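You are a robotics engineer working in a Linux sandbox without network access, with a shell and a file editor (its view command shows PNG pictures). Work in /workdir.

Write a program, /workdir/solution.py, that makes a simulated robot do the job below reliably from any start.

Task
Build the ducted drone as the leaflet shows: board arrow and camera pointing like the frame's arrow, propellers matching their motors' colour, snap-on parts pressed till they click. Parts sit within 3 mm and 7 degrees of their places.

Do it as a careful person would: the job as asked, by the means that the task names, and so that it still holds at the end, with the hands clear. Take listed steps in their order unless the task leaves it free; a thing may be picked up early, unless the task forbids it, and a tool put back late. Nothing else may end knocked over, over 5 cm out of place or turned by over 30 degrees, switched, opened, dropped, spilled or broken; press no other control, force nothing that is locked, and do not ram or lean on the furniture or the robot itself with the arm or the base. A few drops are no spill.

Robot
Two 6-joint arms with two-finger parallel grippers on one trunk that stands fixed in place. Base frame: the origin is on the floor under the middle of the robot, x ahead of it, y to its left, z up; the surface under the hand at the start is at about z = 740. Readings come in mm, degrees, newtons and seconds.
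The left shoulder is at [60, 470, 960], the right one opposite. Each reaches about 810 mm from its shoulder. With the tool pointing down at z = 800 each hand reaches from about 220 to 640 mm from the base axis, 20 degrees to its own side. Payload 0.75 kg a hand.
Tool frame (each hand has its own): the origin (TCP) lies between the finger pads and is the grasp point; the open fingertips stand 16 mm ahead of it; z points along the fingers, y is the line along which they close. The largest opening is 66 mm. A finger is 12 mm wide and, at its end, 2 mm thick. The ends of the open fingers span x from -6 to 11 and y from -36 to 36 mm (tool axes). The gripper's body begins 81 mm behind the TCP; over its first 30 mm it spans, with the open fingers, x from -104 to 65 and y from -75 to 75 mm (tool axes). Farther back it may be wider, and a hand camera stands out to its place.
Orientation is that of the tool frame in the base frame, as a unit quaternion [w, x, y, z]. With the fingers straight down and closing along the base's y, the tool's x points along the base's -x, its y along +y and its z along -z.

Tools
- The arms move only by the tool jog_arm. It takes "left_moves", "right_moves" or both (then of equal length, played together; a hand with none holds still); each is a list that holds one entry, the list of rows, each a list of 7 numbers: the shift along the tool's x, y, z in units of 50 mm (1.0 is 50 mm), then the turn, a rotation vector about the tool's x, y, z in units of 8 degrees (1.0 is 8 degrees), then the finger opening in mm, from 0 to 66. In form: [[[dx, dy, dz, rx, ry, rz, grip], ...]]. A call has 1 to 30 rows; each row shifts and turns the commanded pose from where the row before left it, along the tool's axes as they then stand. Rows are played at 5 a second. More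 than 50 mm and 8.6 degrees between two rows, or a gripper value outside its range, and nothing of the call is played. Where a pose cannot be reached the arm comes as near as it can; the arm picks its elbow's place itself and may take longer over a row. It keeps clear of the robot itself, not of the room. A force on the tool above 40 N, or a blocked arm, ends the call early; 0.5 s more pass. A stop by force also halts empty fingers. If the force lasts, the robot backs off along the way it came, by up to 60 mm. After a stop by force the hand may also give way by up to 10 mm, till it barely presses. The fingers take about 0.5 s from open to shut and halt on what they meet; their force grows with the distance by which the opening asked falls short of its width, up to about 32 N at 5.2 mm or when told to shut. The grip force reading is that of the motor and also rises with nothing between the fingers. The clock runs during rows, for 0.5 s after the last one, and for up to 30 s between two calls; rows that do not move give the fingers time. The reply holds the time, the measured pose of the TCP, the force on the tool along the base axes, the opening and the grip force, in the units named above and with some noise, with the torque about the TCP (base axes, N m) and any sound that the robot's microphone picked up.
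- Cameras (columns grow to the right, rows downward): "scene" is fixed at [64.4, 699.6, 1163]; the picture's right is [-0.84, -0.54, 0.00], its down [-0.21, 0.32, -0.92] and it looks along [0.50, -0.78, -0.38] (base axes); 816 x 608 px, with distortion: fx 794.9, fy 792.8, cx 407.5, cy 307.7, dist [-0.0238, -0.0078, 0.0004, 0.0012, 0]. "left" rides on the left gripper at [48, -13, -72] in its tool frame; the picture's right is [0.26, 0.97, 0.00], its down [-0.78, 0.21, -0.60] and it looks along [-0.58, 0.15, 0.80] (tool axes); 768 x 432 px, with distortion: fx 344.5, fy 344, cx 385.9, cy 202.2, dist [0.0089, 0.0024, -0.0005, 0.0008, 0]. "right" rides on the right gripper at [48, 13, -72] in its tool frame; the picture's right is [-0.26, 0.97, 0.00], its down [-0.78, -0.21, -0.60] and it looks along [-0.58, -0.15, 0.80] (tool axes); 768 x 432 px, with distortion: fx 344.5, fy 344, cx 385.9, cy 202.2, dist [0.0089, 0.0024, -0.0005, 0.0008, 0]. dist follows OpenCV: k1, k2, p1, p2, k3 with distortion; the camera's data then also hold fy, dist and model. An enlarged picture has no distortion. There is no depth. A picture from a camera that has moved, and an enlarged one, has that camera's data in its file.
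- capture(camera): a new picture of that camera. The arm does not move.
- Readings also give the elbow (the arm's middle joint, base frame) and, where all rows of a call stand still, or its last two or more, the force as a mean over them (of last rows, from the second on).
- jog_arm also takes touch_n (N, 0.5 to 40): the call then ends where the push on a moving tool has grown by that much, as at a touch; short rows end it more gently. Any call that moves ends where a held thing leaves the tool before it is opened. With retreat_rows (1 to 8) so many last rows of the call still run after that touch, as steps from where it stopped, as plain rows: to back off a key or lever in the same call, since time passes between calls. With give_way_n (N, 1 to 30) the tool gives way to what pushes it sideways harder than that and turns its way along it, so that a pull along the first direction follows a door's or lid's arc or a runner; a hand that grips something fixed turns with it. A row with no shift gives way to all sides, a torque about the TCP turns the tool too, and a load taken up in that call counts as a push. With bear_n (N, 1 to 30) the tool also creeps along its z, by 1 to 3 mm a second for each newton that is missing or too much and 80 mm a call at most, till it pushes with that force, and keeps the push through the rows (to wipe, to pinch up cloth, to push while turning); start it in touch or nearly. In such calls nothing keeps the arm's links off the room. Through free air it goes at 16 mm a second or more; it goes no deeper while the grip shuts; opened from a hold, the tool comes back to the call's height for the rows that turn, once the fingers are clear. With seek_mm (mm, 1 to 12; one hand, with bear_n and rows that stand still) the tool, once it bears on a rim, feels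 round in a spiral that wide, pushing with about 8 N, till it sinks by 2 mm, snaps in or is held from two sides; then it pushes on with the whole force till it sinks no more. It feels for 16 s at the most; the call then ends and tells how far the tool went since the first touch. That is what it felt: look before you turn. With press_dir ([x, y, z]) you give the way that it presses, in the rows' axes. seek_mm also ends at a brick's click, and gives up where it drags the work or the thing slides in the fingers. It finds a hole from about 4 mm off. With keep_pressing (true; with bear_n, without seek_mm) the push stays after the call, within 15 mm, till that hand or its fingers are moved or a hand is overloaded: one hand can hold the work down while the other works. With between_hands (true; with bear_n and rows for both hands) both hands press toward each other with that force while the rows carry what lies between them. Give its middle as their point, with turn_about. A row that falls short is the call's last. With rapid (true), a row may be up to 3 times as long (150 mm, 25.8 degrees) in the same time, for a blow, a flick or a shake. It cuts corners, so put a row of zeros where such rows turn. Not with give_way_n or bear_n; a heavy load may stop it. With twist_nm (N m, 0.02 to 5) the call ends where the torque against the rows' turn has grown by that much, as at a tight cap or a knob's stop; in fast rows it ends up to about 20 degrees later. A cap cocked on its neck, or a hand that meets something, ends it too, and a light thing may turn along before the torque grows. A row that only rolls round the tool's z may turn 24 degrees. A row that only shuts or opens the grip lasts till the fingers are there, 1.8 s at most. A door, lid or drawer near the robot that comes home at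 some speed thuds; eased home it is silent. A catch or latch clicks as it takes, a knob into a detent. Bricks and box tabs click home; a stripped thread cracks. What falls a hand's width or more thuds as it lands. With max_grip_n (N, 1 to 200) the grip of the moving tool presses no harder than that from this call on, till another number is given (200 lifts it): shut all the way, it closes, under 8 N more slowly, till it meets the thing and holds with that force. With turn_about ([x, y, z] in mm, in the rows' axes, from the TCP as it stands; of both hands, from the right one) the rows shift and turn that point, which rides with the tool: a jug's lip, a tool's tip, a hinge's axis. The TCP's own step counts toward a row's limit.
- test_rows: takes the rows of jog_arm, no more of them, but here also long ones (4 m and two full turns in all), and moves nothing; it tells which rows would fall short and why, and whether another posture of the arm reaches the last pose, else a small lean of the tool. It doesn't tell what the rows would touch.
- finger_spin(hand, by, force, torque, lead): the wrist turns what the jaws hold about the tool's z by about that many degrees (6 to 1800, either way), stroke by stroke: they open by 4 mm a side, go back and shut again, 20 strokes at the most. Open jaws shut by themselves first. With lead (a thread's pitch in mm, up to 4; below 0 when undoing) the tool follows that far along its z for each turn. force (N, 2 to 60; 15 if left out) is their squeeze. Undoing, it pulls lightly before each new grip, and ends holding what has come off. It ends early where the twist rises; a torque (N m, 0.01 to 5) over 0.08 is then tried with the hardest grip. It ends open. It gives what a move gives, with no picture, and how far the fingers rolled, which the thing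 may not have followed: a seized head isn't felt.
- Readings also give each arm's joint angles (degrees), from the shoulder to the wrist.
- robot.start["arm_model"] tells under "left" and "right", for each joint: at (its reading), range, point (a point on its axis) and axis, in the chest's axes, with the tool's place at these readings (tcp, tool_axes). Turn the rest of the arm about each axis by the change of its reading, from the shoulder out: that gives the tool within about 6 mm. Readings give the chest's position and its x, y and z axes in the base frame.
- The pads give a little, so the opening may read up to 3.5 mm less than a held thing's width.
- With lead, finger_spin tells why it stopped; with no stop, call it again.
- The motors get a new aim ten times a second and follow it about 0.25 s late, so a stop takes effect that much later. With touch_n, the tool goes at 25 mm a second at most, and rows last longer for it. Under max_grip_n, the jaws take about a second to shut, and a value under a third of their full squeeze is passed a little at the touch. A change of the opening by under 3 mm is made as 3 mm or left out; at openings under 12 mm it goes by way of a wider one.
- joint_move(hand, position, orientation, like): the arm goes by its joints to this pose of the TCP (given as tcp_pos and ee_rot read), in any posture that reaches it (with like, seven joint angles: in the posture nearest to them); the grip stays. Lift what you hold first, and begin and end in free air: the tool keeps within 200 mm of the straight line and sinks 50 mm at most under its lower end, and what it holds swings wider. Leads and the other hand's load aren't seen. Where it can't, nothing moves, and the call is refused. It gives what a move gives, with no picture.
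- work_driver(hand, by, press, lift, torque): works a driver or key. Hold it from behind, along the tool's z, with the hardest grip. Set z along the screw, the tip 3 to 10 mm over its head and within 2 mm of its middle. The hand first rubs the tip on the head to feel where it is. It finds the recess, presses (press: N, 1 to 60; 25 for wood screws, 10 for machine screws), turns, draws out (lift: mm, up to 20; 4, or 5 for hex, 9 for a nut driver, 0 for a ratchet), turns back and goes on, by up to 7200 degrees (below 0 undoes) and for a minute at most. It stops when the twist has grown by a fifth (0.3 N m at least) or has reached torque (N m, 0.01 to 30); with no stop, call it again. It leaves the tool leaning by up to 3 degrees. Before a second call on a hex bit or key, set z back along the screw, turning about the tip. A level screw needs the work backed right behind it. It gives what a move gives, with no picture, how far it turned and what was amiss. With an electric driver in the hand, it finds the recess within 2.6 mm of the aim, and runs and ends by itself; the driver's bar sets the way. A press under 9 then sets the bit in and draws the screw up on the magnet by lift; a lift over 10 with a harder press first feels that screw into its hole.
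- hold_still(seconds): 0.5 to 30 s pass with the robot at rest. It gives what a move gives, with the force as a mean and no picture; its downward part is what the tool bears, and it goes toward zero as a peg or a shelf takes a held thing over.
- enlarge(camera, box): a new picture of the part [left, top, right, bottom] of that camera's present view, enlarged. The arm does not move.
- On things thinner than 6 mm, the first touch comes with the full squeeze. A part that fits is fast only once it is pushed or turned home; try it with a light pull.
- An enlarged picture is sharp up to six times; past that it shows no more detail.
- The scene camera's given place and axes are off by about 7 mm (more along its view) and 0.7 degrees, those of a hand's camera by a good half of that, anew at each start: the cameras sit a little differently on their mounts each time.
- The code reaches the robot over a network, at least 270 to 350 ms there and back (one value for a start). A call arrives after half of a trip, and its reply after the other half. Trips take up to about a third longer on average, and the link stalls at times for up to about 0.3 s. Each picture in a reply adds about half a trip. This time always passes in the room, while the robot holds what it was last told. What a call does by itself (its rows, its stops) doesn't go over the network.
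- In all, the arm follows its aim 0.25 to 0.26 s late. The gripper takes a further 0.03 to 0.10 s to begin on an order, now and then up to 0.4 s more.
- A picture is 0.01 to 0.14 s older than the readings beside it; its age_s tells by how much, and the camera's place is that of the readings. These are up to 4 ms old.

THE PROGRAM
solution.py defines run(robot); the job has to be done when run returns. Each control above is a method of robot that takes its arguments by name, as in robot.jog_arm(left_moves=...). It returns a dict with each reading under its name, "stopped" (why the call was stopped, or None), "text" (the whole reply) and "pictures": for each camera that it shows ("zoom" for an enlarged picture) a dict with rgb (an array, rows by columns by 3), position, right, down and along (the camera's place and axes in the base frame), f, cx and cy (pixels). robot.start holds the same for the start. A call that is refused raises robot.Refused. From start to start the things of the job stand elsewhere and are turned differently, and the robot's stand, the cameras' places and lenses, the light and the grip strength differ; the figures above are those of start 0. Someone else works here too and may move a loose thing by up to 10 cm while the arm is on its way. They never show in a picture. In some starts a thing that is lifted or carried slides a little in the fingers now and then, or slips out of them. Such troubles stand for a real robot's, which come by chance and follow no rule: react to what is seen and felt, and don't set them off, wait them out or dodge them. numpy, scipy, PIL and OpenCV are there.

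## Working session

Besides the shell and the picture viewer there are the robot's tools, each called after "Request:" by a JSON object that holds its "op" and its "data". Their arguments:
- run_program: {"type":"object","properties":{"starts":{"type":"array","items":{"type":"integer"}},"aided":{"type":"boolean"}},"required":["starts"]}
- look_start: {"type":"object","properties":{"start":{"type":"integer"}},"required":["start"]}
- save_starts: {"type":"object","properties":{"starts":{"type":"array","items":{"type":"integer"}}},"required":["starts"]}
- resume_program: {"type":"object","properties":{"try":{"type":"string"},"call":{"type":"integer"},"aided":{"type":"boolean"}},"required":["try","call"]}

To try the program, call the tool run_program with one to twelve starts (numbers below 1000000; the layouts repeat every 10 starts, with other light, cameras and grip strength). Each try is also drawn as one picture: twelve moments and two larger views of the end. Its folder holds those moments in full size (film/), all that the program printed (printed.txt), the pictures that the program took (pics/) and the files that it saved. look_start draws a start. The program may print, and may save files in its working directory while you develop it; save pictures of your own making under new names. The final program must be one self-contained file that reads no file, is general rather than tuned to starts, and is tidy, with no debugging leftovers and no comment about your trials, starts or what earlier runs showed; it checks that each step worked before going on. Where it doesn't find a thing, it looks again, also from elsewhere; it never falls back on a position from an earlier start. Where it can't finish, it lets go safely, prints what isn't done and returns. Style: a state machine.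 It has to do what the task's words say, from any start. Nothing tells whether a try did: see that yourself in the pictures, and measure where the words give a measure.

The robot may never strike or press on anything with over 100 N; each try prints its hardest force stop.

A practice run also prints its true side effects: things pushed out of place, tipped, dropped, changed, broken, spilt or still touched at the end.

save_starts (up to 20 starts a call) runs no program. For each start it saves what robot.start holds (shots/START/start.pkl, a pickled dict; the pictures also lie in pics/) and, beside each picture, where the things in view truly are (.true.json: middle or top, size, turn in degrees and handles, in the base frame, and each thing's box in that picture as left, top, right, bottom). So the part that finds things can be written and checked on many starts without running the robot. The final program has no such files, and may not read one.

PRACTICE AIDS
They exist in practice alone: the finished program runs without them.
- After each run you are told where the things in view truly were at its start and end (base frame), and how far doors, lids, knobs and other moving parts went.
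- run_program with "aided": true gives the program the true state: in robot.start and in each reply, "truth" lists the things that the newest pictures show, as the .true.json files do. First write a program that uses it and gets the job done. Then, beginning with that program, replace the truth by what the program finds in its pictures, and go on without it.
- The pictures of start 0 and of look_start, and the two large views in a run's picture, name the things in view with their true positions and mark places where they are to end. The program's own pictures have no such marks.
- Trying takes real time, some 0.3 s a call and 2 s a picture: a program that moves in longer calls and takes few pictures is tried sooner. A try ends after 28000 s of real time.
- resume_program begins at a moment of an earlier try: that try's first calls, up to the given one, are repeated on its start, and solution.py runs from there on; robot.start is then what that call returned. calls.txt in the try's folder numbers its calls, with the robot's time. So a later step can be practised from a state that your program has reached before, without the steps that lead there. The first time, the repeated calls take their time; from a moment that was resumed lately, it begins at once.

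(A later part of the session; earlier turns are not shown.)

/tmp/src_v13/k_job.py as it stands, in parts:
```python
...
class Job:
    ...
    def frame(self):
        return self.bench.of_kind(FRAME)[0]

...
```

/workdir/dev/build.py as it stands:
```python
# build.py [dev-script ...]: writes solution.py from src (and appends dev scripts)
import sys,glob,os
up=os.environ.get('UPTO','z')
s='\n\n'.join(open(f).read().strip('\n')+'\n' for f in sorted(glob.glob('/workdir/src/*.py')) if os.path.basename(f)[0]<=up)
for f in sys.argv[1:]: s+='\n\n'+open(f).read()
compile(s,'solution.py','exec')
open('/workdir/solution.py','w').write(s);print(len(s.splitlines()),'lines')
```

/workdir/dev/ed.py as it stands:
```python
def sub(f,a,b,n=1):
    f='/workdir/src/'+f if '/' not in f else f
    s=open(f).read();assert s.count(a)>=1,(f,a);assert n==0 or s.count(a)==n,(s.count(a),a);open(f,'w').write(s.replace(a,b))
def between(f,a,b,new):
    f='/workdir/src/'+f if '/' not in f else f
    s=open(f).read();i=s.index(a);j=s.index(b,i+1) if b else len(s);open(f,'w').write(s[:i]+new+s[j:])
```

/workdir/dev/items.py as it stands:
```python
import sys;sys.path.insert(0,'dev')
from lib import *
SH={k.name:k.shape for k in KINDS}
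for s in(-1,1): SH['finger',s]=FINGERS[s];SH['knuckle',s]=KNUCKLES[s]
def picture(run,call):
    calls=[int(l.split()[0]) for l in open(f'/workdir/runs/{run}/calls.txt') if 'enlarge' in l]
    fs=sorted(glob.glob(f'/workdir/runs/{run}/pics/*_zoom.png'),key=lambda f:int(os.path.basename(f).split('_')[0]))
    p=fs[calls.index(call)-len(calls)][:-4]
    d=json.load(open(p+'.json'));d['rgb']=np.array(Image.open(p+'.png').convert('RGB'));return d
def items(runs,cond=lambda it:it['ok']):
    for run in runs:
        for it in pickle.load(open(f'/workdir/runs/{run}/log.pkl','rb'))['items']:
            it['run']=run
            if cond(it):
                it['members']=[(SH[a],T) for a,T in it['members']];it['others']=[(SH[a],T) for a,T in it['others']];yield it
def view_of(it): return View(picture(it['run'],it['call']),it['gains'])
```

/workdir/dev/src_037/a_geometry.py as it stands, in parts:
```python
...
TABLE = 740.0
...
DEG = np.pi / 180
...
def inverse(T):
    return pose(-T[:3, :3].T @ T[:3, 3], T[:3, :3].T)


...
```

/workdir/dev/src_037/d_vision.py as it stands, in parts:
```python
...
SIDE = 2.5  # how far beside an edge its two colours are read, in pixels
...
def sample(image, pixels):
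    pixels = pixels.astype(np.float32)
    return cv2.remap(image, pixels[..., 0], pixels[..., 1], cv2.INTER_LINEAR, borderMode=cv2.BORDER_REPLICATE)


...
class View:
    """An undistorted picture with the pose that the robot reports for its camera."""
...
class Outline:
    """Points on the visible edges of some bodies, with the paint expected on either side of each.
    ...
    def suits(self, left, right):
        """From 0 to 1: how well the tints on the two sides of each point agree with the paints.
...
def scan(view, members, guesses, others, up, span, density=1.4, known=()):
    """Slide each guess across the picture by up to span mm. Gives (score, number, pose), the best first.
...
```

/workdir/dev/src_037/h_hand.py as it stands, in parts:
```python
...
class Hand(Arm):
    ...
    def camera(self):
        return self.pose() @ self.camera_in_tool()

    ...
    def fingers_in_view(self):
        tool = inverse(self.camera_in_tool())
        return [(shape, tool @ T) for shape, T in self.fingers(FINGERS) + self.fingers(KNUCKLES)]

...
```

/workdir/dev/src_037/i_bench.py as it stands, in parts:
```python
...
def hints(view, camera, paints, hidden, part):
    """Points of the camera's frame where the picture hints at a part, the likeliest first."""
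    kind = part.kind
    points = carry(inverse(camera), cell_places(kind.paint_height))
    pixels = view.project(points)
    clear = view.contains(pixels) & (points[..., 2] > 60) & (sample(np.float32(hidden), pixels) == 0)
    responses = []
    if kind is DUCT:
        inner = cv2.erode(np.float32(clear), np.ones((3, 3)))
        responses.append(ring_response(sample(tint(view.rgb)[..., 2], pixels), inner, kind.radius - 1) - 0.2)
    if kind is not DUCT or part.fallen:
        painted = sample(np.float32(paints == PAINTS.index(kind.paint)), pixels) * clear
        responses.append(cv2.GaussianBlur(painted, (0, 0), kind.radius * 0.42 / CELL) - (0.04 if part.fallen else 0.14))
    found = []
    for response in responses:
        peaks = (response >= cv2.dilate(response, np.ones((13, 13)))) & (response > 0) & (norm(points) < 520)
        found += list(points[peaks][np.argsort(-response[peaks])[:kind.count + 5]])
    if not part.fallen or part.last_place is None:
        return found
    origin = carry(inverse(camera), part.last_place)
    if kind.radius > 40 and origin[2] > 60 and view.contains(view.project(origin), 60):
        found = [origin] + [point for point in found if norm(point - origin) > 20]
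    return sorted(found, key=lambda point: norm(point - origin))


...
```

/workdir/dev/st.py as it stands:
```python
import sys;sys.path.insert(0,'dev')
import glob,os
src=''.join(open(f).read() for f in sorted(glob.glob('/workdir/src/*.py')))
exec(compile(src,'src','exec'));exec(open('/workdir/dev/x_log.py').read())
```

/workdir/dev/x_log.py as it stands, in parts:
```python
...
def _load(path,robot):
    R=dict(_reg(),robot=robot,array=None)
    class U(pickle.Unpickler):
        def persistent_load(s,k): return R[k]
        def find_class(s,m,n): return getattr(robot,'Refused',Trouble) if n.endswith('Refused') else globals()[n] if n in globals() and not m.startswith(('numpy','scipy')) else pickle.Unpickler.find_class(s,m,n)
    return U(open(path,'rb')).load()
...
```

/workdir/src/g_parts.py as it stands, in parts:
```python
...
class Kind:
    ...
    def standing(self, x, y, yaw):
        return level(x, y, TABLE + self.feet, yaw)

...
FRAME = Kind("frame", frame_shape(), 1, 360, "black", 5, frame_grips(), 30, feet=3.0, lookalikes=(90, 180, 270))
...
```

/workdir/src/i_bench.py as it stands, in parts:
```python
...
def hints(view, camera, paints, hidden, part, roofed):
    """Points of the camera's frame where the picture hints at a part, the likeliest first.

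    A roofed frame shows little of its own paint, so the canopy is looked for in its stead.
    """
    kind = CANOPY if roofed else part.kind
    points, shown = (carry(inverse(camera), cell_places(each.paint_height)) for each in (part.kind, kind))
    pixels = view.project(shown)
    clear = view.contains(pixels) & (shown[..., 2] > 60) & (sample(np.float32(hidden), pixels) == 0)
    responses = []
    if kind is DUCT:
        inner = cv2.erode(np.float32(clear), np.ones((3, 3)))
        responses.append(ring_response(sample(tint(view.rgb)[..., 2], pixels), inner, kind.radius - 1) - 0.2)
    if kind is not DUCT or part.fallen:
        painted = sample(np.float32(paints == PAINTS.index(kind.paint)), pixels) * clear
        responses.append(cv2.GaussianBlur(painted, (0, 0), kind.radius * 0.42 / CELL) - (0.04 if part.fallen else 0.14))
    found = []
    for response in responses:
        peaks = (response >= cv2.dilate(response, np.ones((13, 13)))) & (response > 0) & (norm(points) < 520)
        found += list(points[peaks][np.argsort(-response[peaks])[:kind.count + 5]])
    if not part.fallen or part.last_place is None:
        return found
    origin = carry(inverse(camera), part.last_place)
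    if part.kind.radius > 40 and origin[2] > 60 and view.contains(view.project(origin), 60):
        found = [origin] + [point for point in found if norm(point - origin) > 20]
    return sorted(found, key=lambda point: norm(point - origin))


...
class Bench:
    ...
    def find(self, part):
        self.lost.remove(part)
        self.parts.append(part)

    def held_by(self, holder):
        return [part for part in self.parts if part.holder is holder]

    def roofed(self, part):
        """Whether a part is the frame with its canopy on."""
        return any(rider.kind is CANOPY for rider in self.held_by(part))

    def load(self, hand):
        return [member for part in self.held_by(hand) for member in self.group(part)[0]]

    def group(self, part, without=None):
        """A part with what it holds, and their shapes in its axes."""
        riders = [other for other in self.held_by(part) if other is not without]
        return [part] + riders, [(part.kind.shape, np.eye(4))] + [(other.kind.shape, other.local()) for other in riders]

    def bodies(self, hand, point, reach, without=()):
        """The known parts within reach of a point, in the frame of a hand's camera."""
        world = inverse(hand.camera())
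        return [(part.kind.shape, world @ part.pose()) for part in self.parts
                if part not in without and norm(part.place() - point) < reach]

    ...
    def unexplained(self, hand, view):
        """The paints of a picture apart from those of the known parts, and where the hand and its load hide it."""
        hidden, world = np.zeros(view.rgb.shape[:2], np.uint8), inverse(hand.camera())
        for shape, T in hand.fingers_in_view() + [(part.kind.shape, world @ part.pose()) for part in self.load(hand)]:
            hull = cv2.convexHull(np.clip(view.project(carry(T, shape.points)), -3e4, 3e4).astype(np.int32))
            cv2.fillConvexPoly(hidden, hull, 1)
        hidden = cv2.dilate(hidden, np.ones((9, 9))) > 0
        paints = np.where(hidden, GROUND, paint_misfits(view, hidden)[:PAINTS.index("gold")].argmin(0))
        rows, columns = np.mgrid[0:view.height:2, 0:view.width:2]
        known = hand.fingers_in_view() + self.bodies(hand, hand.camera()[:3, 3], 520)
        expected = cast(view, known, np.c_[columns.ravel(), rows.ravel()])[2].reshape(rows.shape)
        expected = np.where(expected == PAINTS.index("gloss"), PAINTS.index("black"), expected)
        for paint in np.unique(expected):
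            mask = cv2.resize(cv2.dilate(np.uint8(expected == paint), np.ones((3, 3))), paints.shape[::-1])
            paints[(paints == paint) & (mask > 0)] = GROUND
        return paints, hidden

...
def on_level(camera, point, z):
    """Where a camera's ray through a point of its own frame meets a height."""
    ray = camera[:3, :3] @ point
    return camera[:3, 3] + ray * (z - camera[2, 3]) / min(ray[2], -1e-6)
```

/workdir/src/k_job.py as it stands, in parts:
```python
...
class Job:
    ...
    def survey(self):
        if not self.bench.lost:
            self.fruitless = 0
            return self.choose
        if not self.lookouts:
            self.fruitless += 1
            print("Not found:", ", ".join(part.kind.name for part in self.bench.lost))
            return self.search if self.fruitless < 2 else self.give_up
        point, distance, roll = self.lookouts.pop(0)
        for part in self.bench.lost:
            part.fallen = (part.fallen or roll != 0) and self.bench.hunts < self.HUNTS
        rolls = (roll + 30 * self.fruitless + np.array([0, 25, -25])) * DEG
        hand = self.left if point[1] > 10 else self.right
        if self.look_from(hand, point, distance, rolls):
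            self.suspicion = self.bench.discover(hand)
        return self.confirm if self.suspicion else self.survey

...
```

```bash
cd /workdir; cat runs/038_start7/printed.txt | tail -5; ls -la --time-style=full-iso runs/038_start7/ | grep -v -E "jpg|state_" | head -20; tail -n 22 runs/038_start7/log.txt | cut -c1-220; tail -3 runs/038_start7/calls.txt; for s in 206 0 1 3 5; do echo "== $s"; grep -E "PUSHED|Setback|HUNT|^SURVEY|^CONFIRM|^ORIENT|votes|^PUT_AWAY|^FINISH" runs/038_start$s/log.txt | awk '/PUSHED/{p=1} p' | cut -c1-130 | sed -E 's/ t=[0-9.]+//; s/\| truth.*tilt/tilt/' | awk '{printf "%s; ", $0} END{print ""}' | cut -c1-2600; done
```

```text
total 10708
drwxr-xr-x   4 agent agent    4096 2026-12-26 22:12:44.679926313 +0000 .
drwxr-xr-x 178 agent agent    4096 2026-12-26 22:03:52.207903854 +0000 ..
-rw-r--r--   1 agent agent     175 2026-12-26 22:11:20.580192456 +0000 arg_612_suspect.pkl
-rw-r--r--   1 agent agent   12078 1970-01-01 00:00:00.000000000 +0000 calls.txt
drwxr-xr-x   2 agent agent    4096 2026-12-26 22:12:39.555926097 +0000 film
-rw-r--r--   1 agent agent 1088457 1970-01-01 00:00:00.000000000 +0000 film.png
-rw-r--r--   1 agent agent   28199 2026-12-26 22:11:17.531922638 +0000 log.txt
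drwxr-xr-x   2 agent agent   12288 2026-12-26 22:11:21.370511921 +0000 pics
-rw-r--r--   1 agent agent       0 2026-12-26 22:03:40.642296133 +0000 printed.txt
-rw-r--r--   1 agent agent  129885 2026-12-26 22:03:40.327114377 +0000 solution.py
SURVEY c574 t=835.2 cpu=52 
CHOOSE c574 t=835.2 cpu=52 
APPROACH c574 t=835.2 cpu=52 right duct at [ 560.04 -299.77] roll 26 lean 0 cost 0.0 q [19. 51. 69. -0. 61. 26.] -> seat
  [99 c577 r duct table ok 0.90/0.90/0.61/0.61] n=1293 span=16.9303826727836 step [-0.24  0.17 -0.12] [-0.04  0.08 -0.1 ] sd [0.06 0.05 0.11] m=0
GRASP c577 t=843.0 cpu=52 
   glide to 26.0 c578: 35.4(-0.7,0.5) 33.2(0.0,0.5) 32.0(-0.5,0.2) 29.4(0.2,0.0) 28.6(-0.2,0.3) 26.3(0.3,0.2) ang [-0.06  0.18 -0.19]
  [100 c584 r duct table ok 0.83] n=1448 span=0.0 step [ 0.2   0.09 -0.17] [0.   0.04 0.06] sd [0.04 0.04 0.09] m=1
   glide to 12.0 c584: 26.1(0.3,0.4) 24.1(-0.2,-0.2) 22.0(0.2,-0.1) 19.9(-0.1,-0.4) 17.8(0.8,-0.6) 15.4(1.0,-0.2) 14.0(1.1,0.0) 10.8(0.7,-0.4) ang [-0.07  0.08 -0.16]
   glide to 0.0 c591: 10.8(0.7,-0.4) 8.9(0.6,0.4) 7.3(0.0,0.3) 5.6(-0.3,-0.0) 3.9(-0.7,-0.3) 2.9(-1.1,-0.2) -1.5(1.1,-0.3) ang [-0.08  0.08 -0.18]
CARRY c598 t=870.6 cpu=52 
   climb 50 short 1.7
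  [101 c602 r duct hand ok 0.67] n=1229 span=0.0 step [0.91 0.79 1.72] [-0.02  0.07 -0.1 ] sd [0.06 0.04 0.08] m=3 held [-1.27 -0.01 -1.51 -0.03  0.07  0.1 ]
ALIGN c602 t=879.2 cpu=52 
  [102 c603 r frame table FAIL 0.01] n=707 span=0.0 step [ 0.18 -0.04 -0.01] [-0.   -0.    0.03] sd [0.24 0.33 0.51] m=0
  [103 c604 r frame table FAIL 0.01/0.02/0.01/0.01] n=389 span=21.809652976420992 step [14.53  3.74  0.25] [ 0.02 -0.02 -0.19] sd [0.29 0.46 0.54] m=2
Setback: the frame is not where it was
RECOVER c604 t=879.2 cpu=53 
  [104 c605 r duct hand ok 0.69] n=1203 span=0.0 step [-0.08 -0.02  0.16] [ 0.01 -0.01  0.01] sd [0.05 0.04 0.08] m=0 held [-1.24  0.01 -1.58 -0.03  0.06  0.09]
SURVEY c606 t=883.4 cpu=53 
  [105 c608 r battery table ok 0.93/0.93/0.94/0.48] n=252 span=45 step [ 1.52 -1.81 -1.98] [-0.05 -0.05 10.16] sd [0.66 0.47 0.59] m=2
  [106 c609 r orange propeller table FAIL 0.00] n=0 span=28.083334802937834 step [0. 0. 0.] [0. 0. 0.] sd [15.28 15.14  1.83] m=0
SURVEY c610 t=886.6 cpu=54 
611 892.6 s jog_arm
612 893.0 s enlarge
613 893.7 s enlarge
== 206
PUSHED to [ 432. -122.  743.] -130 believed [ 412. -174.  743.] -141; SURVEY c596 cpu=67 ; Setback: the frame is not where it was; SURVEY c630 cpu=69 ; SURVEY c632 cpu=70 ;   HUNT [122 c635 suspect frame 0.72/0 0.72/0 0.69/0 0.66/0 0.57/1] at [ 432. -122.  758.] lean 0 | truth [432.0, -122.0, 756.0] ti; CONFIRM c635 cpu=178 ;   HUNT [124 c637 confirm frame 0.75/0] at [ 432. -122.  757.] lean 0 tilt 0 cpu 1;   HUNT -> at [ 432. -122.  757.] lean 0 tilt 0; SURVEY c637 cpu=178 ; PUT_AWAY c637 cpu=178 ; SURVEY c651 cpu=180 ; ORIENT c651 cpu=180 ;    votes frame ['0.00/0', '21.65/0', '20.66/0', '16.95/0'] True; SURVEY c694 cpu=184 ; SURVEY c740 cpu=189 ; SURVEY c874 cpu=192 ; SURVEY c983 cpu=195 ; SURVEY c1092 cpu=196 ; SURVEY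 c1195 cpu=205 ; PUSHED to [ 468. -208.  743.] -120 believed [ 412. -174.  743.] -139; SURVEY c1239 cpu=205 ; Setback: the frame is not where it was; SURVEY c1274 cpu=210 ; SURVEY c1276 cpu=210 ;   HUNT [195 c1279 suspect frame 0.00/2 0.00/1 0.00/2 0.00/4 0.00/15] at [ 451. -192.  791.] lean 2 | truth [470.0, -209.0, 756.0] ;   HUNT [196 c1280 suspect frame 0.65/0 0.64/0 0.64/0 0.64/0 0.58/0] at [ 469. -208.  758.] lean 0 | truth [470.0, -209.0, 756.0] t; CONFIRM c1280 cpu=396 ;   HUNT [198 c1282 confirm frame 0.75/0 0.74/0 0.62/0 0.62/0 0.34/0] at [ 468. -209.  758.] lean 0 | truth [470.0, -209.0, 756.0] t;   HUNT -> at [ 468. -208.  757.] lean 0 tilt 0; SURVEY c1282 cpu=410 ; PUT_AWAY c1282 cpu=410 ; SURVEY c1298 cpu=410 ; ORIENT c1298 cpu=410 ;    votes frame ['0.00/0', '20.07/0', '7.18/0', '20.27/0'] True; SURVEY c1521 cpu=420 ; SURVEY c1690 cpu=434 ; PUSHED to [ 380. -170.  743.] -130 believed [ 473. -206.  743.] -121; SURVEY c1748 cpu=435 ; Setback: the frame is not where it was; SURVEY c1783 cpu=436 ; SURVEY c1787 cpu=453 ; PUT_AWAY c1787 cpu=453 ; SURVEY c1801 cpu=453 ; ORIENT c1801 cpu=453 ;    votes frame ['0.00/0', '20.18/0', '0.55/0', '20.15/0'] True; FINISH c1883 cpu=460 ; 
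== 0
PUSHED to [ 474. -146.  743.] -135 believed [ 413. -176.  743.] -141; SURVEY c536 cpu=67 ; SURVEY c540 cpu=68 ; SURVEY c546 cpu=70 ; Setback: the frame is not where it was; SURVEY c581 cpu=77 ; SURVEY c585 cpu=78 ;   HUNT [111 c589 suspect frame 0.20/3 0.14/3 0.14/3 0.11/2 0.11/3] at [ 451. -147.  760.] lean 3 | truth [478.0, -150.0, 756.0] ti; SURVEY c589 cpu=211 ;   HUNT [114 c594 suspect frame 0.38/0 0.38/0 0.38/0 0.38/0 0.38/0] at [ 399. -224.  757.] lean 0 | truth [478.0, -150.0, 756.0] ti; CONFIRM c594 cpu=361 ;   HUNT [115 c596 confirm frame 0.23/0] at [ 399. -224.  758.] lean 0 tilt 0 cpu 4;   HUNT -> rejected; SURVEY c596 cpu=365 ;   HUNT [117 c600 suspect frame 0.52/0 0.52/0 0.52/0 0.52/0 0.52/0] at [ 475. -148.  757.] lean 0 | truth [478.0, -150.0, 756.0] ti; CONFIRM c600 cpu=422 ;   HUNT [119 c602 confirm frame 0.69/0 0.68/0 0.67/0 0.67/0 0.22/0] at [ 474. -147.  757.] lean 0 | truth [478.0, -150.0, 756.0] ti;   HUNT -> at [ 474. -147.  757.] lean 0 tilt 0; SURVEY c602 cpu=438 ; PUT_AWAY c602 cpu=438 ; SURVEY c615 cpu=440 ; ORIENT c615 cpu=440 ;    votes frame ['0.00/0', '19.86/0', '17.93/0', '17.05/0'] True; SURVEY c726 cpu=448 ; SURVEY c862 cpu=453 ; Setback: the fingers did not get down round the green propeller; SURVEY c891 cpu=453 ; SURVEY c994 cpu=455 ; SURVEY c1109 cpu=457 ; SURVEY c1241 cpu=462 ; SURVEY c1373 cpu=473 ; PUSHED to [ 468. -176.  743.] -158 believed [ 483. -143.  743.] -135; Setback: the frame is not where it was; SURVEY c1411 cpu=490 ; SURVEY c1415 cpu=517 ; PUT_AWAY c1415 cpu=517 ; SURVEY c1430 cpu=517 ; ORIENT c1430 cpu=517 ;    votes frame ['0.93/0', '22.20/0', '0.00/0', '22.16/0'] True; SURVEY c1554 cpu=535 ; PUSHED to [ 425. -108.  743.] -166 believed [ 469. -176.  743.] -158; SURVEY c1598 cpu=535 ; Setback: the frame is not where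 it was; SURVEY c1634 cpu=538 ; SURVEY c1638 cpu=563 ; PUT_AWAY c1638 cpu=563 ; SURVEY c1651 cpu=563 ; ORIENT c1651 cpu=563 ;    votes frame ['0.00/0', '16.95/0', '0.59/0', '16.93/0'] True; SURVEY c1706 cpu=575 ; FINISH c1802 cpu=579 ; 
== 1
PUSHED to [ 403. -116.  743.] -162 believed [ 411. -177.  743.] -140; SURVEY c734 cpu=76 ;   HUNT [125 c740 suspect green propeller 0.58/88 0.57/88 0.57/88 0.57/88 0.57/88] at [309.  -8. 743.] lean 88 | truth [307.0, -10.; CONFIRM c740 cpu=82 ;   HUNT [127 c742 confirm green propeller 0.43/86 0.25/95] at [308.  -9. 746.] lean 86 tilt 87 cpu 1;   HUNT -> at [309.  -9. 747.] lean 86 tilt 87; SURVEY c742 cpu=83 ; SURVEY c784 cpu=84 ;   HUNT [132 c788 suspect green propeller 0.59/87 0.59/87 0.59/87 0.59/87 0.59/87] at [ 379. -351.  742.] lean 87 | truth [375.0, -; CONFIRM c788 cpu=90 ;   HUNT [134 c790 confirm green propeller 0.55/86 0.36/94] at [ 377. -351.  747.] lean 86 tilt 87 cp;   HUNT -> at [ 377. -351.  747.] lean 86 tilt 87; SURVEY c790 cpu=91 ; SURVEY c832 cpu=93 ;   HUNT [139 c835 suspect green propeller 0.62/1 0.62/1 0.62/1 0.62/1 0.62/1] at [ 378. -359.  747.] lean 1 | truth [375.0, -360.0,; CONFIRM c835 cpu=98 ;   HUNT [141 c837 confirm green propeller 0.60/0 0.11/148 0.11/155 0.00/178 0.00/142] at [ 378. -359.  748.] lean 0 | truth [375.0,;   HUNT -> at [ 378. -359.  748.] lean 0 tilt 0; SURVEY c837 cpu=99 ; Setback: the frame is not where it was; SURVEY c870 cpu=102 ; SURVEY c872 cpu=103 ;   HUNT [150 c875 suspect frame 0.21/1 0.21/1 0.20/2 0.20/1 0.20/1] at [ 439. -131.  758.] lean 1 | truth [406.0, -111.0, 756.0] ti;   HUNT [151 c876 suspect frame 0.69/0 0.69/0 0.69/0 0.69/0 0.69/0] at [ 408. -111.  758.] lean 0 | truth [406.0, -111.0, 756.0] ti; CONFIRM c876 cpu=387 ;   HUNT [153 c878 confirm frame 0.70/0 0.66/0 0.24/4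 0.23/2] at [ 408. -110.  758.] lean 0 tilt 0 cp;   HUNT -> at [ 408. -110.  757.] lean 0 tilt 0; SURVEY c878 cpu=401 ; PUT_AWAY c878 cpu=401 ; SURVEY c891 cpu=401 ; ORIENT c891 cpu=401 ;    votes frame ['0.00/0', '10.04/0', '0.67/0', '10.07/0'] True; SURVEY c938 cpu=410 ; SURVEY c1056 cpu=413 ; SURVEY c1160 cpu=415 ; SURVEY c1263 cpu=418 ; SURVEY c1366 cpu=427 ; PUSHED to [ 392. -100.  743.] -125 believed [ 411. -174.  743.] -139; Setback: the frame is not where it was; SURVEY c1398 cpu=433 ; SURVEY c1400 cpu=433 ;   HUNT [219 c1403 suspect frame 0.16/1 0.16/2 0.16/0 0.16/1 0.16/1] at [ 445. -163.  754.] lean 1 | truth [390.0, -101.0, 756.0] t;   HUNT [220 c1404 suspect frame 0.60/0 0.60/0 0.60/0 0.60/0 0.60/0] at [ 391. -100.  758.] lean 0 | truth [390.0, -101.0, 756.0] t; CONFIRM c1404 cpu=759 ;   HUNT [222 c1406 confirm frame 0.72/0 0.71/0 0.71/0 0.00/9] at [ 392. -100.  758.] lean 0 tilt 0 c;   HUNT -> at [ 392. -100.  757.] lean 0 tilt 0; SURVEY c1406 cpu=766 ; PUT_AWAY c1406 cpu=766 ; SURVEY c1422 cpu=767 ; ORIENT c142
== 3
PUSHED to [ 383. -132.  743.] -155 believed [ 410. -175.  743.] -140; SURVEY c489 cpu=53 ; Setback: the frame is not where it was; SURVEY c533 cpu=54 ; SURVEY c535 cpu=55 ;   HUNT [107 c539 suspect frame 0.70/0 0.70/0 0.70/0 0.70/0 0.70/0] at [ 383. -133.  758.] lean 0 | truth [380.0, -134.0, 756.0] ti; CONFIRM c539 cpu=180 ;   HUNT [109 c541 confirm frame 0.70/0 0.70/0 0.70/0] at [ 384. -132.  757.] lean 0 tilt 0 cpu 4;   HUNT -> at [ 384. -132.  757.] lean 0 tilt 0; SURVEY c541 cpu=185 ; PUT_AWAY c541 cpu=185 ; SURVEY c555 cpu=186 ; ORIENT c555 cpu=186 ;    votes frame ['0.00/0', '16.39/0', '19.87/0', '16.90/0'] True; SURVEY c599 cpu=191 ; SURVEY c641 cpu=196 ; SURVEY c752 cpu=204 ; SURVEY c862 cpu=207 ; SURVEY c965 cpu=209 ; SURVEY c1088 cpu=219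 ; PUSHED to [ 363. -204.  743.] -143 believed [ 402. -173.  743.] -141; SURVEY c1130 cpu=220 ; Setback: the frame is not where it was; SURVEY c1164 cpu=222 ; SURVEY c1167 cpu=241 ; PUT_AWAY c1167 cpu=241 ; SURVEY c1180 cpu=241 ; ORIENT c1180 cpu=241 ;    votes frame ['0.00/0', '15.82/0', '6.76/0', '15.63/0'] True; SURVEY c1288 cpu=246 ; SURVEY c1447 cpu=260 ; PUSHED to [ 332. -280.  743.] -141 believed [ 359. -208.  743.] -143; SURVEY c1495 cpu=261 ; Setback: the frame is not where it was; SURVEY c1529 cpu=265 ; SURVEY c1532 cpu=288 ; PUT_AWAY c1532 cpu=288 ; SURVEY c1545 cpu=289 ; ORIENT c1545 cpu=289 ;    votes frame ['0.00/0', '18.84/0', '0.34/0', '18.72/0'] True; SURVEY c1588 cpu=301 ; FINISH c1663 cpu=305 ; 
== 5
PUSHED to [ 456. -156.  743.] -161 believed [ 411. -175.  743.] -139; Setback: the arm was stopped: stopped in row 6 (left hand): the held thing left the tool; the commanded pose is now the measured o; SURVEY c518 cpu=63 ;   HUNT [116 c524 suspect duct 0.65/1 0.65/1 0.65/0 0.64/1 0.64/1] at [323.  -9. 753.] lean 1 tilt 0 c; CONFIRM c524 cpu=79 ;   HUNT [118 c526 confirm duct 0.65/0 0.60/1 0.60/1 0.60/1] at [323.  -9. 752.] lean 0 tilt 0 cpu 3;   HUNT -> at [323.  -9. 753.] lean 0 tilt 0; SURVEY c526 cpu=82 ; Setback: the frame is not where it was; SURVEY c559 cpu=84 ; SURVEY c561 cpu=84 ;   HUNT [125 c564 suspect frame 0.78/0 0.78/0 0.78/0 0.78/0 0.78/0] at [ 456. -156.  758.] lean 0 | truth [458.0, -148.0, 756.0] ti; CONFIRM c564 cpu=198 ;   HUNT [127 c566 confirm frame 0.74/0 0.74/0] at [ 457. -157.  757.] lean 0 tilt 0 cpu 7;   HUNT -> at [ 457. -157.  757.] lean 0 tilt 0; SURVEY c566 cpu=205 ; PUT_AWAY c566 cpu=205 ; SURVEY c579 cpu=207 ; ORIENT c579 cpu=207 ;    votes frame ['0.00/0', '19.13/0', '21.39/0', '19.27/0'] True; SURVEY c694 cpu=216 ; SURVEY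 c825 cpu=220 ; SURVEY c930 cpu=222 ; SURVEY c1045 cpu=230 ; PUSHED to [ 412. -202.  743.] 173 believed [ 459. -152.  743.] -163; SURVEY c1089 cpu=231 ; Setback: the frame is not where it was; SURVEY c1123 cpu=233 ; SURVEY c1127 cpu=252 ; PUT_AWAY c1127 cpu=252 ; SURVEY c1141 cpu=253 ; ORIENT c1141 cpu=253 ;    votes frame ['0.00/0', '15.44/0', '6.83/0', '15.37/0'] True; SURVEY c1193 cpu=263 ; SURVEY c1308 cpu=265 ; SURVEY c1495 cpu=278 ; PUSHED to [ 463. -133.  743.] -163 believed [ 411. -174.  743.] -140; SURVEY c1545 cpu=279 ; Setback: the frame is not where it was; SURVEY c1582 cpu=287 ; SURVEY c1586 cpu=298 ; PUT_AWAY c1586 cpu=298 ; SURVEY c1600 cpu=298 ; ORIENT c1600 cpu=298 ;    votes frame ['0.00/0', '20.82/0', '1.08/0', '20.89/0'] True; FINISH c1706 cpu=307 ; 
```

```bash
cd /workdir && for s in 206 0 1 3 5 7; do grep "  climb" runs/038_start$s/log.txt | awk -v s=$s '{a[NR]=$4; n=NR} END{asort(a); print s, n, a[1], a[int(n/2)], a[n]}'; done; grep -c "out of reach" runs/038_start*/log.txt
```

```text
206 34 -1.0 8.9 16.6
0 34 -0.7 5.6 14.8
1 31 -4.5 0.9 4.5
3 31 -6.7 -0.9 5.1
5 30 -3.0 6.9 17.7
7 11 -1.6 1.7 3.4
runs/038_start0/log.txt:0
runs/038_start1/log.txt:0
runs/038_start206/log.txt:0
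runs/038_start3/log.txt:0
runs/038_start5/log.txt:0
runs/038_start7/log.txt:0
```

```bash
cd /workdir && free -m; cat /sys/fs/cgroup/memory.max /sys/fs/cgroup/memory.events /sys/fs/cgroup/memory.peak 2>/dev/null; grep -n "def scan" -A48 src/d_vision.py; grep -n "^def cast" -A32 src/*.py | cut -d- -f3- ; ls runs/038_start7/pics | sort -n | tail -4; cat dev/hunt.py | head -30
```

```text
               total        used        free      shared  buff/cache   available
Mem:            3984         435        3109          13         729        3549
Swap:              0           0           0
257:def scan(view, members, guesses, others, up, span, density=1.4, known=()):
258-    """Slide each guess across the picture by up to span mm. Gives (score, number, pose), the best first.
259-
260-    The picture is reduced to density pixels per mm. Edges that the known bodies account for count little.
261-    """
262-    depth = max(guesses[0][2, 3], 40)
263-    view = view.reduced(min(1.0, density * depth / view.f))
264-    colour, fresh = tint(view.rgb), np.ones(view.rgb.shape[:2], np.float32)
265-    for x, y in Outline(view, known, others, up, 1.5).pixels.round().astype(int) if known else ():
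266-        fresh[y - 1:y + 2, x - 1:x + 2] = 0.25
267-    steps = np.arange(-int(span * view.f / depth / 2) - 1, int(span * view.f / depth / 2) + 2) * 2.0
268-    shifts = np.stack(np.meshgrid(steps, steps), -1).reshape(-1, 2)
269-    shifts = shifts[norm(shifts) <= steps[-1] + 1]
270-    results = []
271-    for number, guess in enumerate(guesses):
272-        outline = Outline(view, [(shape, guess @ T) for shape, T in members], others, up, 5.0)
273-        if len(outline.points) < 8:
274-            continue
275-        pixels = outline.pixels[:, None] + shifts
276-        left, right = (sample(colour, pixels + side * SIDE * outline.across[:, None]) for side in (-0.8, 0.8))
277-        contrast = ((right - left) ** 2).sum(-1)
278-        merit = contrast / (contrast + 0.12 ** 2) * outline.suits(left, right) * sample(fresh, pixels)
279-        score = outline.clarity @ merit / (outline.clarity.sum() + 3)
280-        best = np.argmax(score * (1 - 0.15 * (norm(shifts) / steps[-1]) ** 2))
281-        middle = view.project(guess[:3, 3])
282-        swing = aligning(unit(view.ray(middle)), unit(view.ray(middle + shifts[best])))
283-        results.append((score[best], number, pose(swing @ guess[:3, 3], guess[:3, :3])))
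284-    return sorted(results, key=lambda result: -result[0])
src/d_vision.py:78:def cast(view, bodies, pixels):
    """What the rays through these pixels meet first: its depth, body number, paint and normal."""
    corners, normals, paints, owners = [], [], [], []
    for number, (shape, T) in enumerate(bodies):
        tri, normal = carry(T, shape.points)[shape.triangles], shape.normals @ T[:3, :3].T
        keep = ((tri[:, 0] * normal).sum(1) < 0) & (tri[..., 2].min(1) > 1)
        corners.append(tri[keep])
        normals.append(normal[keep])
        paints.append(shape.paints[keep])
        owners.append(np.full(keep.sum(), number))
    corners, normals, paints, owners = map(np.concatenate, (corners, normals, paints, owners))
    flat = view.project(corners)
    low, high = flat.min(1), flat.max(1)
    order = np.argsort(pixels[:, 0])
    first, last = np.searchsorted(pixels[order, 0], low[:, 0]), np.searchsorted(pixels[order, 0], high[:, 0])
    count = last - first
    t = np.repeat(np.arange(len(flat)), count)
    p = order[np.arange(count.sum()) - np.repeat(np.cumsum(count) - count - first, count)]
    keep = (pixels[p, 1] >= low[t, 1]) & (pixels[p, 1] <= high[t, 1])
    t, p = t[keep], p[keep]
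    a = flat[t] - pixels[p, None]
    b = np.roll(a, -1, 1)
    area = np.roll(a[..., 0] * b[..., 1] - a[..., 1] * b[..., 0], -1, 1)
    keep = ((area <= 0).all(1) | (area >= 0).all(1)) & (np.abs(area.sum(1)) > 1e-9)
    t, p, area = t[keep], p[keep], area[keep]
    z = area.sum(1) / (area / corners[t, :, 2]).sum(1)
    depth, owner = np.full(len(pixels), 1e6), np.full(len(pixels), -1)
    paint, normal = np.full(len(pixels), GROUND), np.zeros((len(pixels), 3))
    far_first = np.argsort(-z)
    t, p = t[far_first], p[far_first]
    depth[p], owner[p], paint[p], normal[p] = z[far_first], owners[t], paints[t], normals[t]
    return depth, owner, paint, normal

668_zoom.json
668_zoom.png
669_zoom.json
669_zoom.png
# replays the first picture(s) of saved hunts: hunt.py run:call[:index] ...
import sys,re,time;sys.path.insert(0,'dev')
from items import picture
exec(open('dev/st.py').read())
class Fake:
    def enlarge(s,**k): return dict(pictures=dict(zoom=picture(s.run,s.call)),text='')
ims=[]
for a in sys.argv[1:]:
    run,call,*idx=a.split(':');call=int(call);F=Fake();F.run=run
    for i in map(int,idx or [0]):
        J=_load(f'runs/{run}/state_{call}_suspect.pkl',F);pts=pickle.load(open(f'runs/{run}/arg_{call}_suspect.pkl','rb'))
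        line=next(l for l in open(f'runs/{run}/log.txt') if re.search(rf' c{call+1+i} suspect',l));name=re.search(r'suspect (\D+) \d',line).group(1)
        part=next(p for p in J.bench.lost if p.kind.name==name);F.call=call+1+i;t0=time.process_time();_LOG['trials']=[]
        fits=J.bench.poses_at(J.active,part,pts[i])
        print(a,i,name,' '.join(f'{q:.2f}/{lean_of(T)/DEG:.0f}' for q,T in fits[:4]),carry(fits[0][1],part.kind.middle).round() if fits else '',f'cpu {time.process_time()-t0:.0f}','| was',re.search(r'\d\.\d\d/\d+',line).group(0),line.split(']',1)[1].split('cpu')[0],flush=True)
        q,T,fit,view=max(_LOG['trials'],key=lambda t:t[0]);ims.append(cv2.resize(_draw(view,fit,f'{a} {i} {q:.2f}'),(512,288)))
while len(ims)%3: ims.append(ims[0]*0)
cv2.imwrite('/tmp/h%s.png'%os.environ.get('K',''),np.vstack([np.hstack(ims[i:i+3]) for i in range(0,len(ims),3)]))
```

```bash
cd /workdir && cat > /tmp/mem.py <<'E'
import sys,re,time,resource;sys.path.insert(0,'/workdir/dev')
from items import picture
exec(open('/workdir/dev/st.py').read())
class F: Refused=Trouble
J=_load('/workdir/runs/038_start7/state_612_suspect.pkl',F);h=J.right;b=J.bench
j=json.load(open('/workdir/runs/038_start7/pics/669_zoom.json'));j['rgb']=cv2.imread('/workdir/runs/038_start7/pics/669_zoom.png')[...,::-1].copy()
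view=View(j,h.gains);world=inverse(h.camera());g,m=b.group(J.frame);p=J.frame.last_place
print('before',resource.getrusage(0).ru_maxrss//1024,'MB');t=time.process_time()
r=scan(view,m,[world@FRAME.standing(*p[:2],y*DEG) for y in(-164,-150,-140)],h.fingers_in_view(),world[:3,2],64)
print([(round(float(s),4),n,(h.camera()@T)[:3,3].round()) for s,n,T in r],resource.getrusage(0).ru_maxrss//1024,'MB',round(time.process_time()-t,1),'s')
E
sed -i 's/^import sys;/import sys,json;/' dev/st.py; python3 /tmp/mem.py
cat > /tmp/e.py <<'E'
exec(open('/workdir/dev/ed.py').read())
between('d_vision.py','''    results = []
    for number, guess in enumerate(guesses):
        outline = Outline(view, [(shape, guess @ T) for shape, T in members], others, up, 5.0)''','''        best = np.argmax(score * (1 - 0.15''','''
    def scores(outline, batch):
        pixels = outline.pixels[:, None] + batch
        left, right = (sample(colour, pixels + side * SIDE * outline.across[:, None]) for side in (-0.8, 0.8))
        contrast = ((right - left) ** 2).sum(-1)
        merit = contrast / (contrast + 0.12 ** 2) * outline.suits(left, right) * sample(fresh, pixels)
        return outline.clarity @ merit / (outline.clarity.sum() + 3)

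    results = []
    for number, guess in enumerate(guesses):
        outline = Outline(view, [(shape, guess @ T) for shape, T in members], others, up, 5.0)
        if len(outline.points) < 8:
            continue
        batches = np.array_split(shifts, len(shifts) * len(outline.points) // 100_000 + 1)  # to spare the memory
        score = np.concatenate([scores(outline, batch) for batch in batches])
''')
sub('i_bench.py','''        known = hand.fingers_in_view() + self.bodies(hand, hand.camera()[:3, 3], 520)
''','''        astray = [rider for part in self.lost for rider in self.held_by(part)]
        known = hand.fingers_in_view() + self.bodies(hand, hand.camera()[:3, 3], 520, astray)
''')
sub('k_job.py','''            part.fallen = (part.fallen or roll != 0) and self.bench.hunts < self.HUNTS
''','''            may_tumble = self.bench.hunts < self.HUNTS and not self.bench.roofed(part)
            part.fallen = may_tumble and (part.fallen or roll != 0)
''')
sub('i_bench.py','if part.kind.radius > 40 and origin[2] > 60','if kind.radius > 40 and origin[2] > 60')
E
python3 /tmp/e.py && python3 /tmp/mem.py; grep -n "def sample" -A8 src/*.py
```

```text
before 136 MB
[(0.287, 0, array([ 357., -209.,  745.])), (0.2367, 1, array([ 423., -166.,  743.])), (0.2306, 2, array([ 382., -195.,  742.]))] 849 MB 2.9 s
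before 137 MB
[(0.287, 0, array([ 357., -209.,  745.])), (0.2367, 1, array([ 423., -166.,  743.])), (0.2306, 2, array([ 382., -195.,  742.]))] 175 MB 2.1 s
src/d_vision.py:32:def sample(image, pixels):
src/d_vision.py-33-    pixels = pixels.astype(np.float32)
src/d_vision.py-34-    return cv2.remap(image, pixels[..., 0], pixels[..., 1], cv2.INTER_LINEAR, borderMode=cv2.BORDER_REPLICATE)
src/d_vision.py-35-
src/d_vision.py-36-
src/d_vision.py-37-def balance(rgb):
src/d_vision.py-38-    """The gains that make the brighter, nearly colourless parts of a picture grey."""
src/d_vision.py-39-    pixels = rgb[::3, ::3].reshape(-1, 3).astype(float)
src/d_vision.py-40-    colour = tint(pixels[(pixels.max(1) < 250) & (pixels.min(1) > 70)])[:, :2]
```

```bash
cd /workdir && cat > /tmp/hi.py <<'E'
import sys,re,time;sys.path.insert(0,'/workdir/dev')
from items import picture
exec(open('/workdir/dev/st.py').read())
class F: Refused=Trouble
for r in sorted(glob.glob('runs/038_start*')):
    L=open(r+'/log.txt').read()
    for f in sorted(glob.glob(r+'/state_*_suspect.pkl'),key=lambda f:int(f.split('_')[-2])):
        c=int(f.split('_')[-2]);J=_load(f,F);b=J.bench;h=J.active
        if J.frame not in b.lost: continue
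        to=re.findall(r'PUSHED to \[ *(\S+) +(\S+)',L[:L.rfind(f' c{c-1} ') if f' c{c-1} ' in L else L.find(f' c{c+1} ')] )
        J.frame.fallen=False
        try: view=View(picture(r[5:],c),h.gains)
        except Exception as e: print(r,c,e);continue
        if abs(view.f-h.lens.f)>20: print(r,c,'not the whole view');continue
        pa,hid=b.unexplained(h,view);ps=hints(view,h.camera(),pa,hid,J.frame,b.roofed(J.frame))
        print(r[9:],c,'pushed to',to[-1:] ,'hints',[on_level(h.camera(),p,TABLE+5)[:2].round().tolist() for p in ps])
E
python3 /tmp/hi.py 2>&1 | tail -20; python3 dev/build.py dev/x_push.py dev/x_log.py
```

```text
start0 588 pushed to [('474.', '-146.')] hints []
start0 593 pushed to [('474.', '-146.')] hints []
start0 599 pushed to [('474.', '-146.')] hints [[452.0, -154.0]]
start1 874 pushed to [('403.', '-116.')] hints [[412.0, -110.0]]
start1 1402 pushed to [('392.', '-100.')] hints [[398.0, -100.0]]
start206 634 pushed to [('432.', '-122.')] hints []
start206 1278 pushed to [('468.', '-208.')] hints [[464.0, -244.0]]
start3 538 pushed to [('383.', '-132.')] hints []
start5 563 pushed to [('456.', '-156.')] hints []
start7 612 pushed to [('365.', '-208.')] hints []
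2544 lines
```

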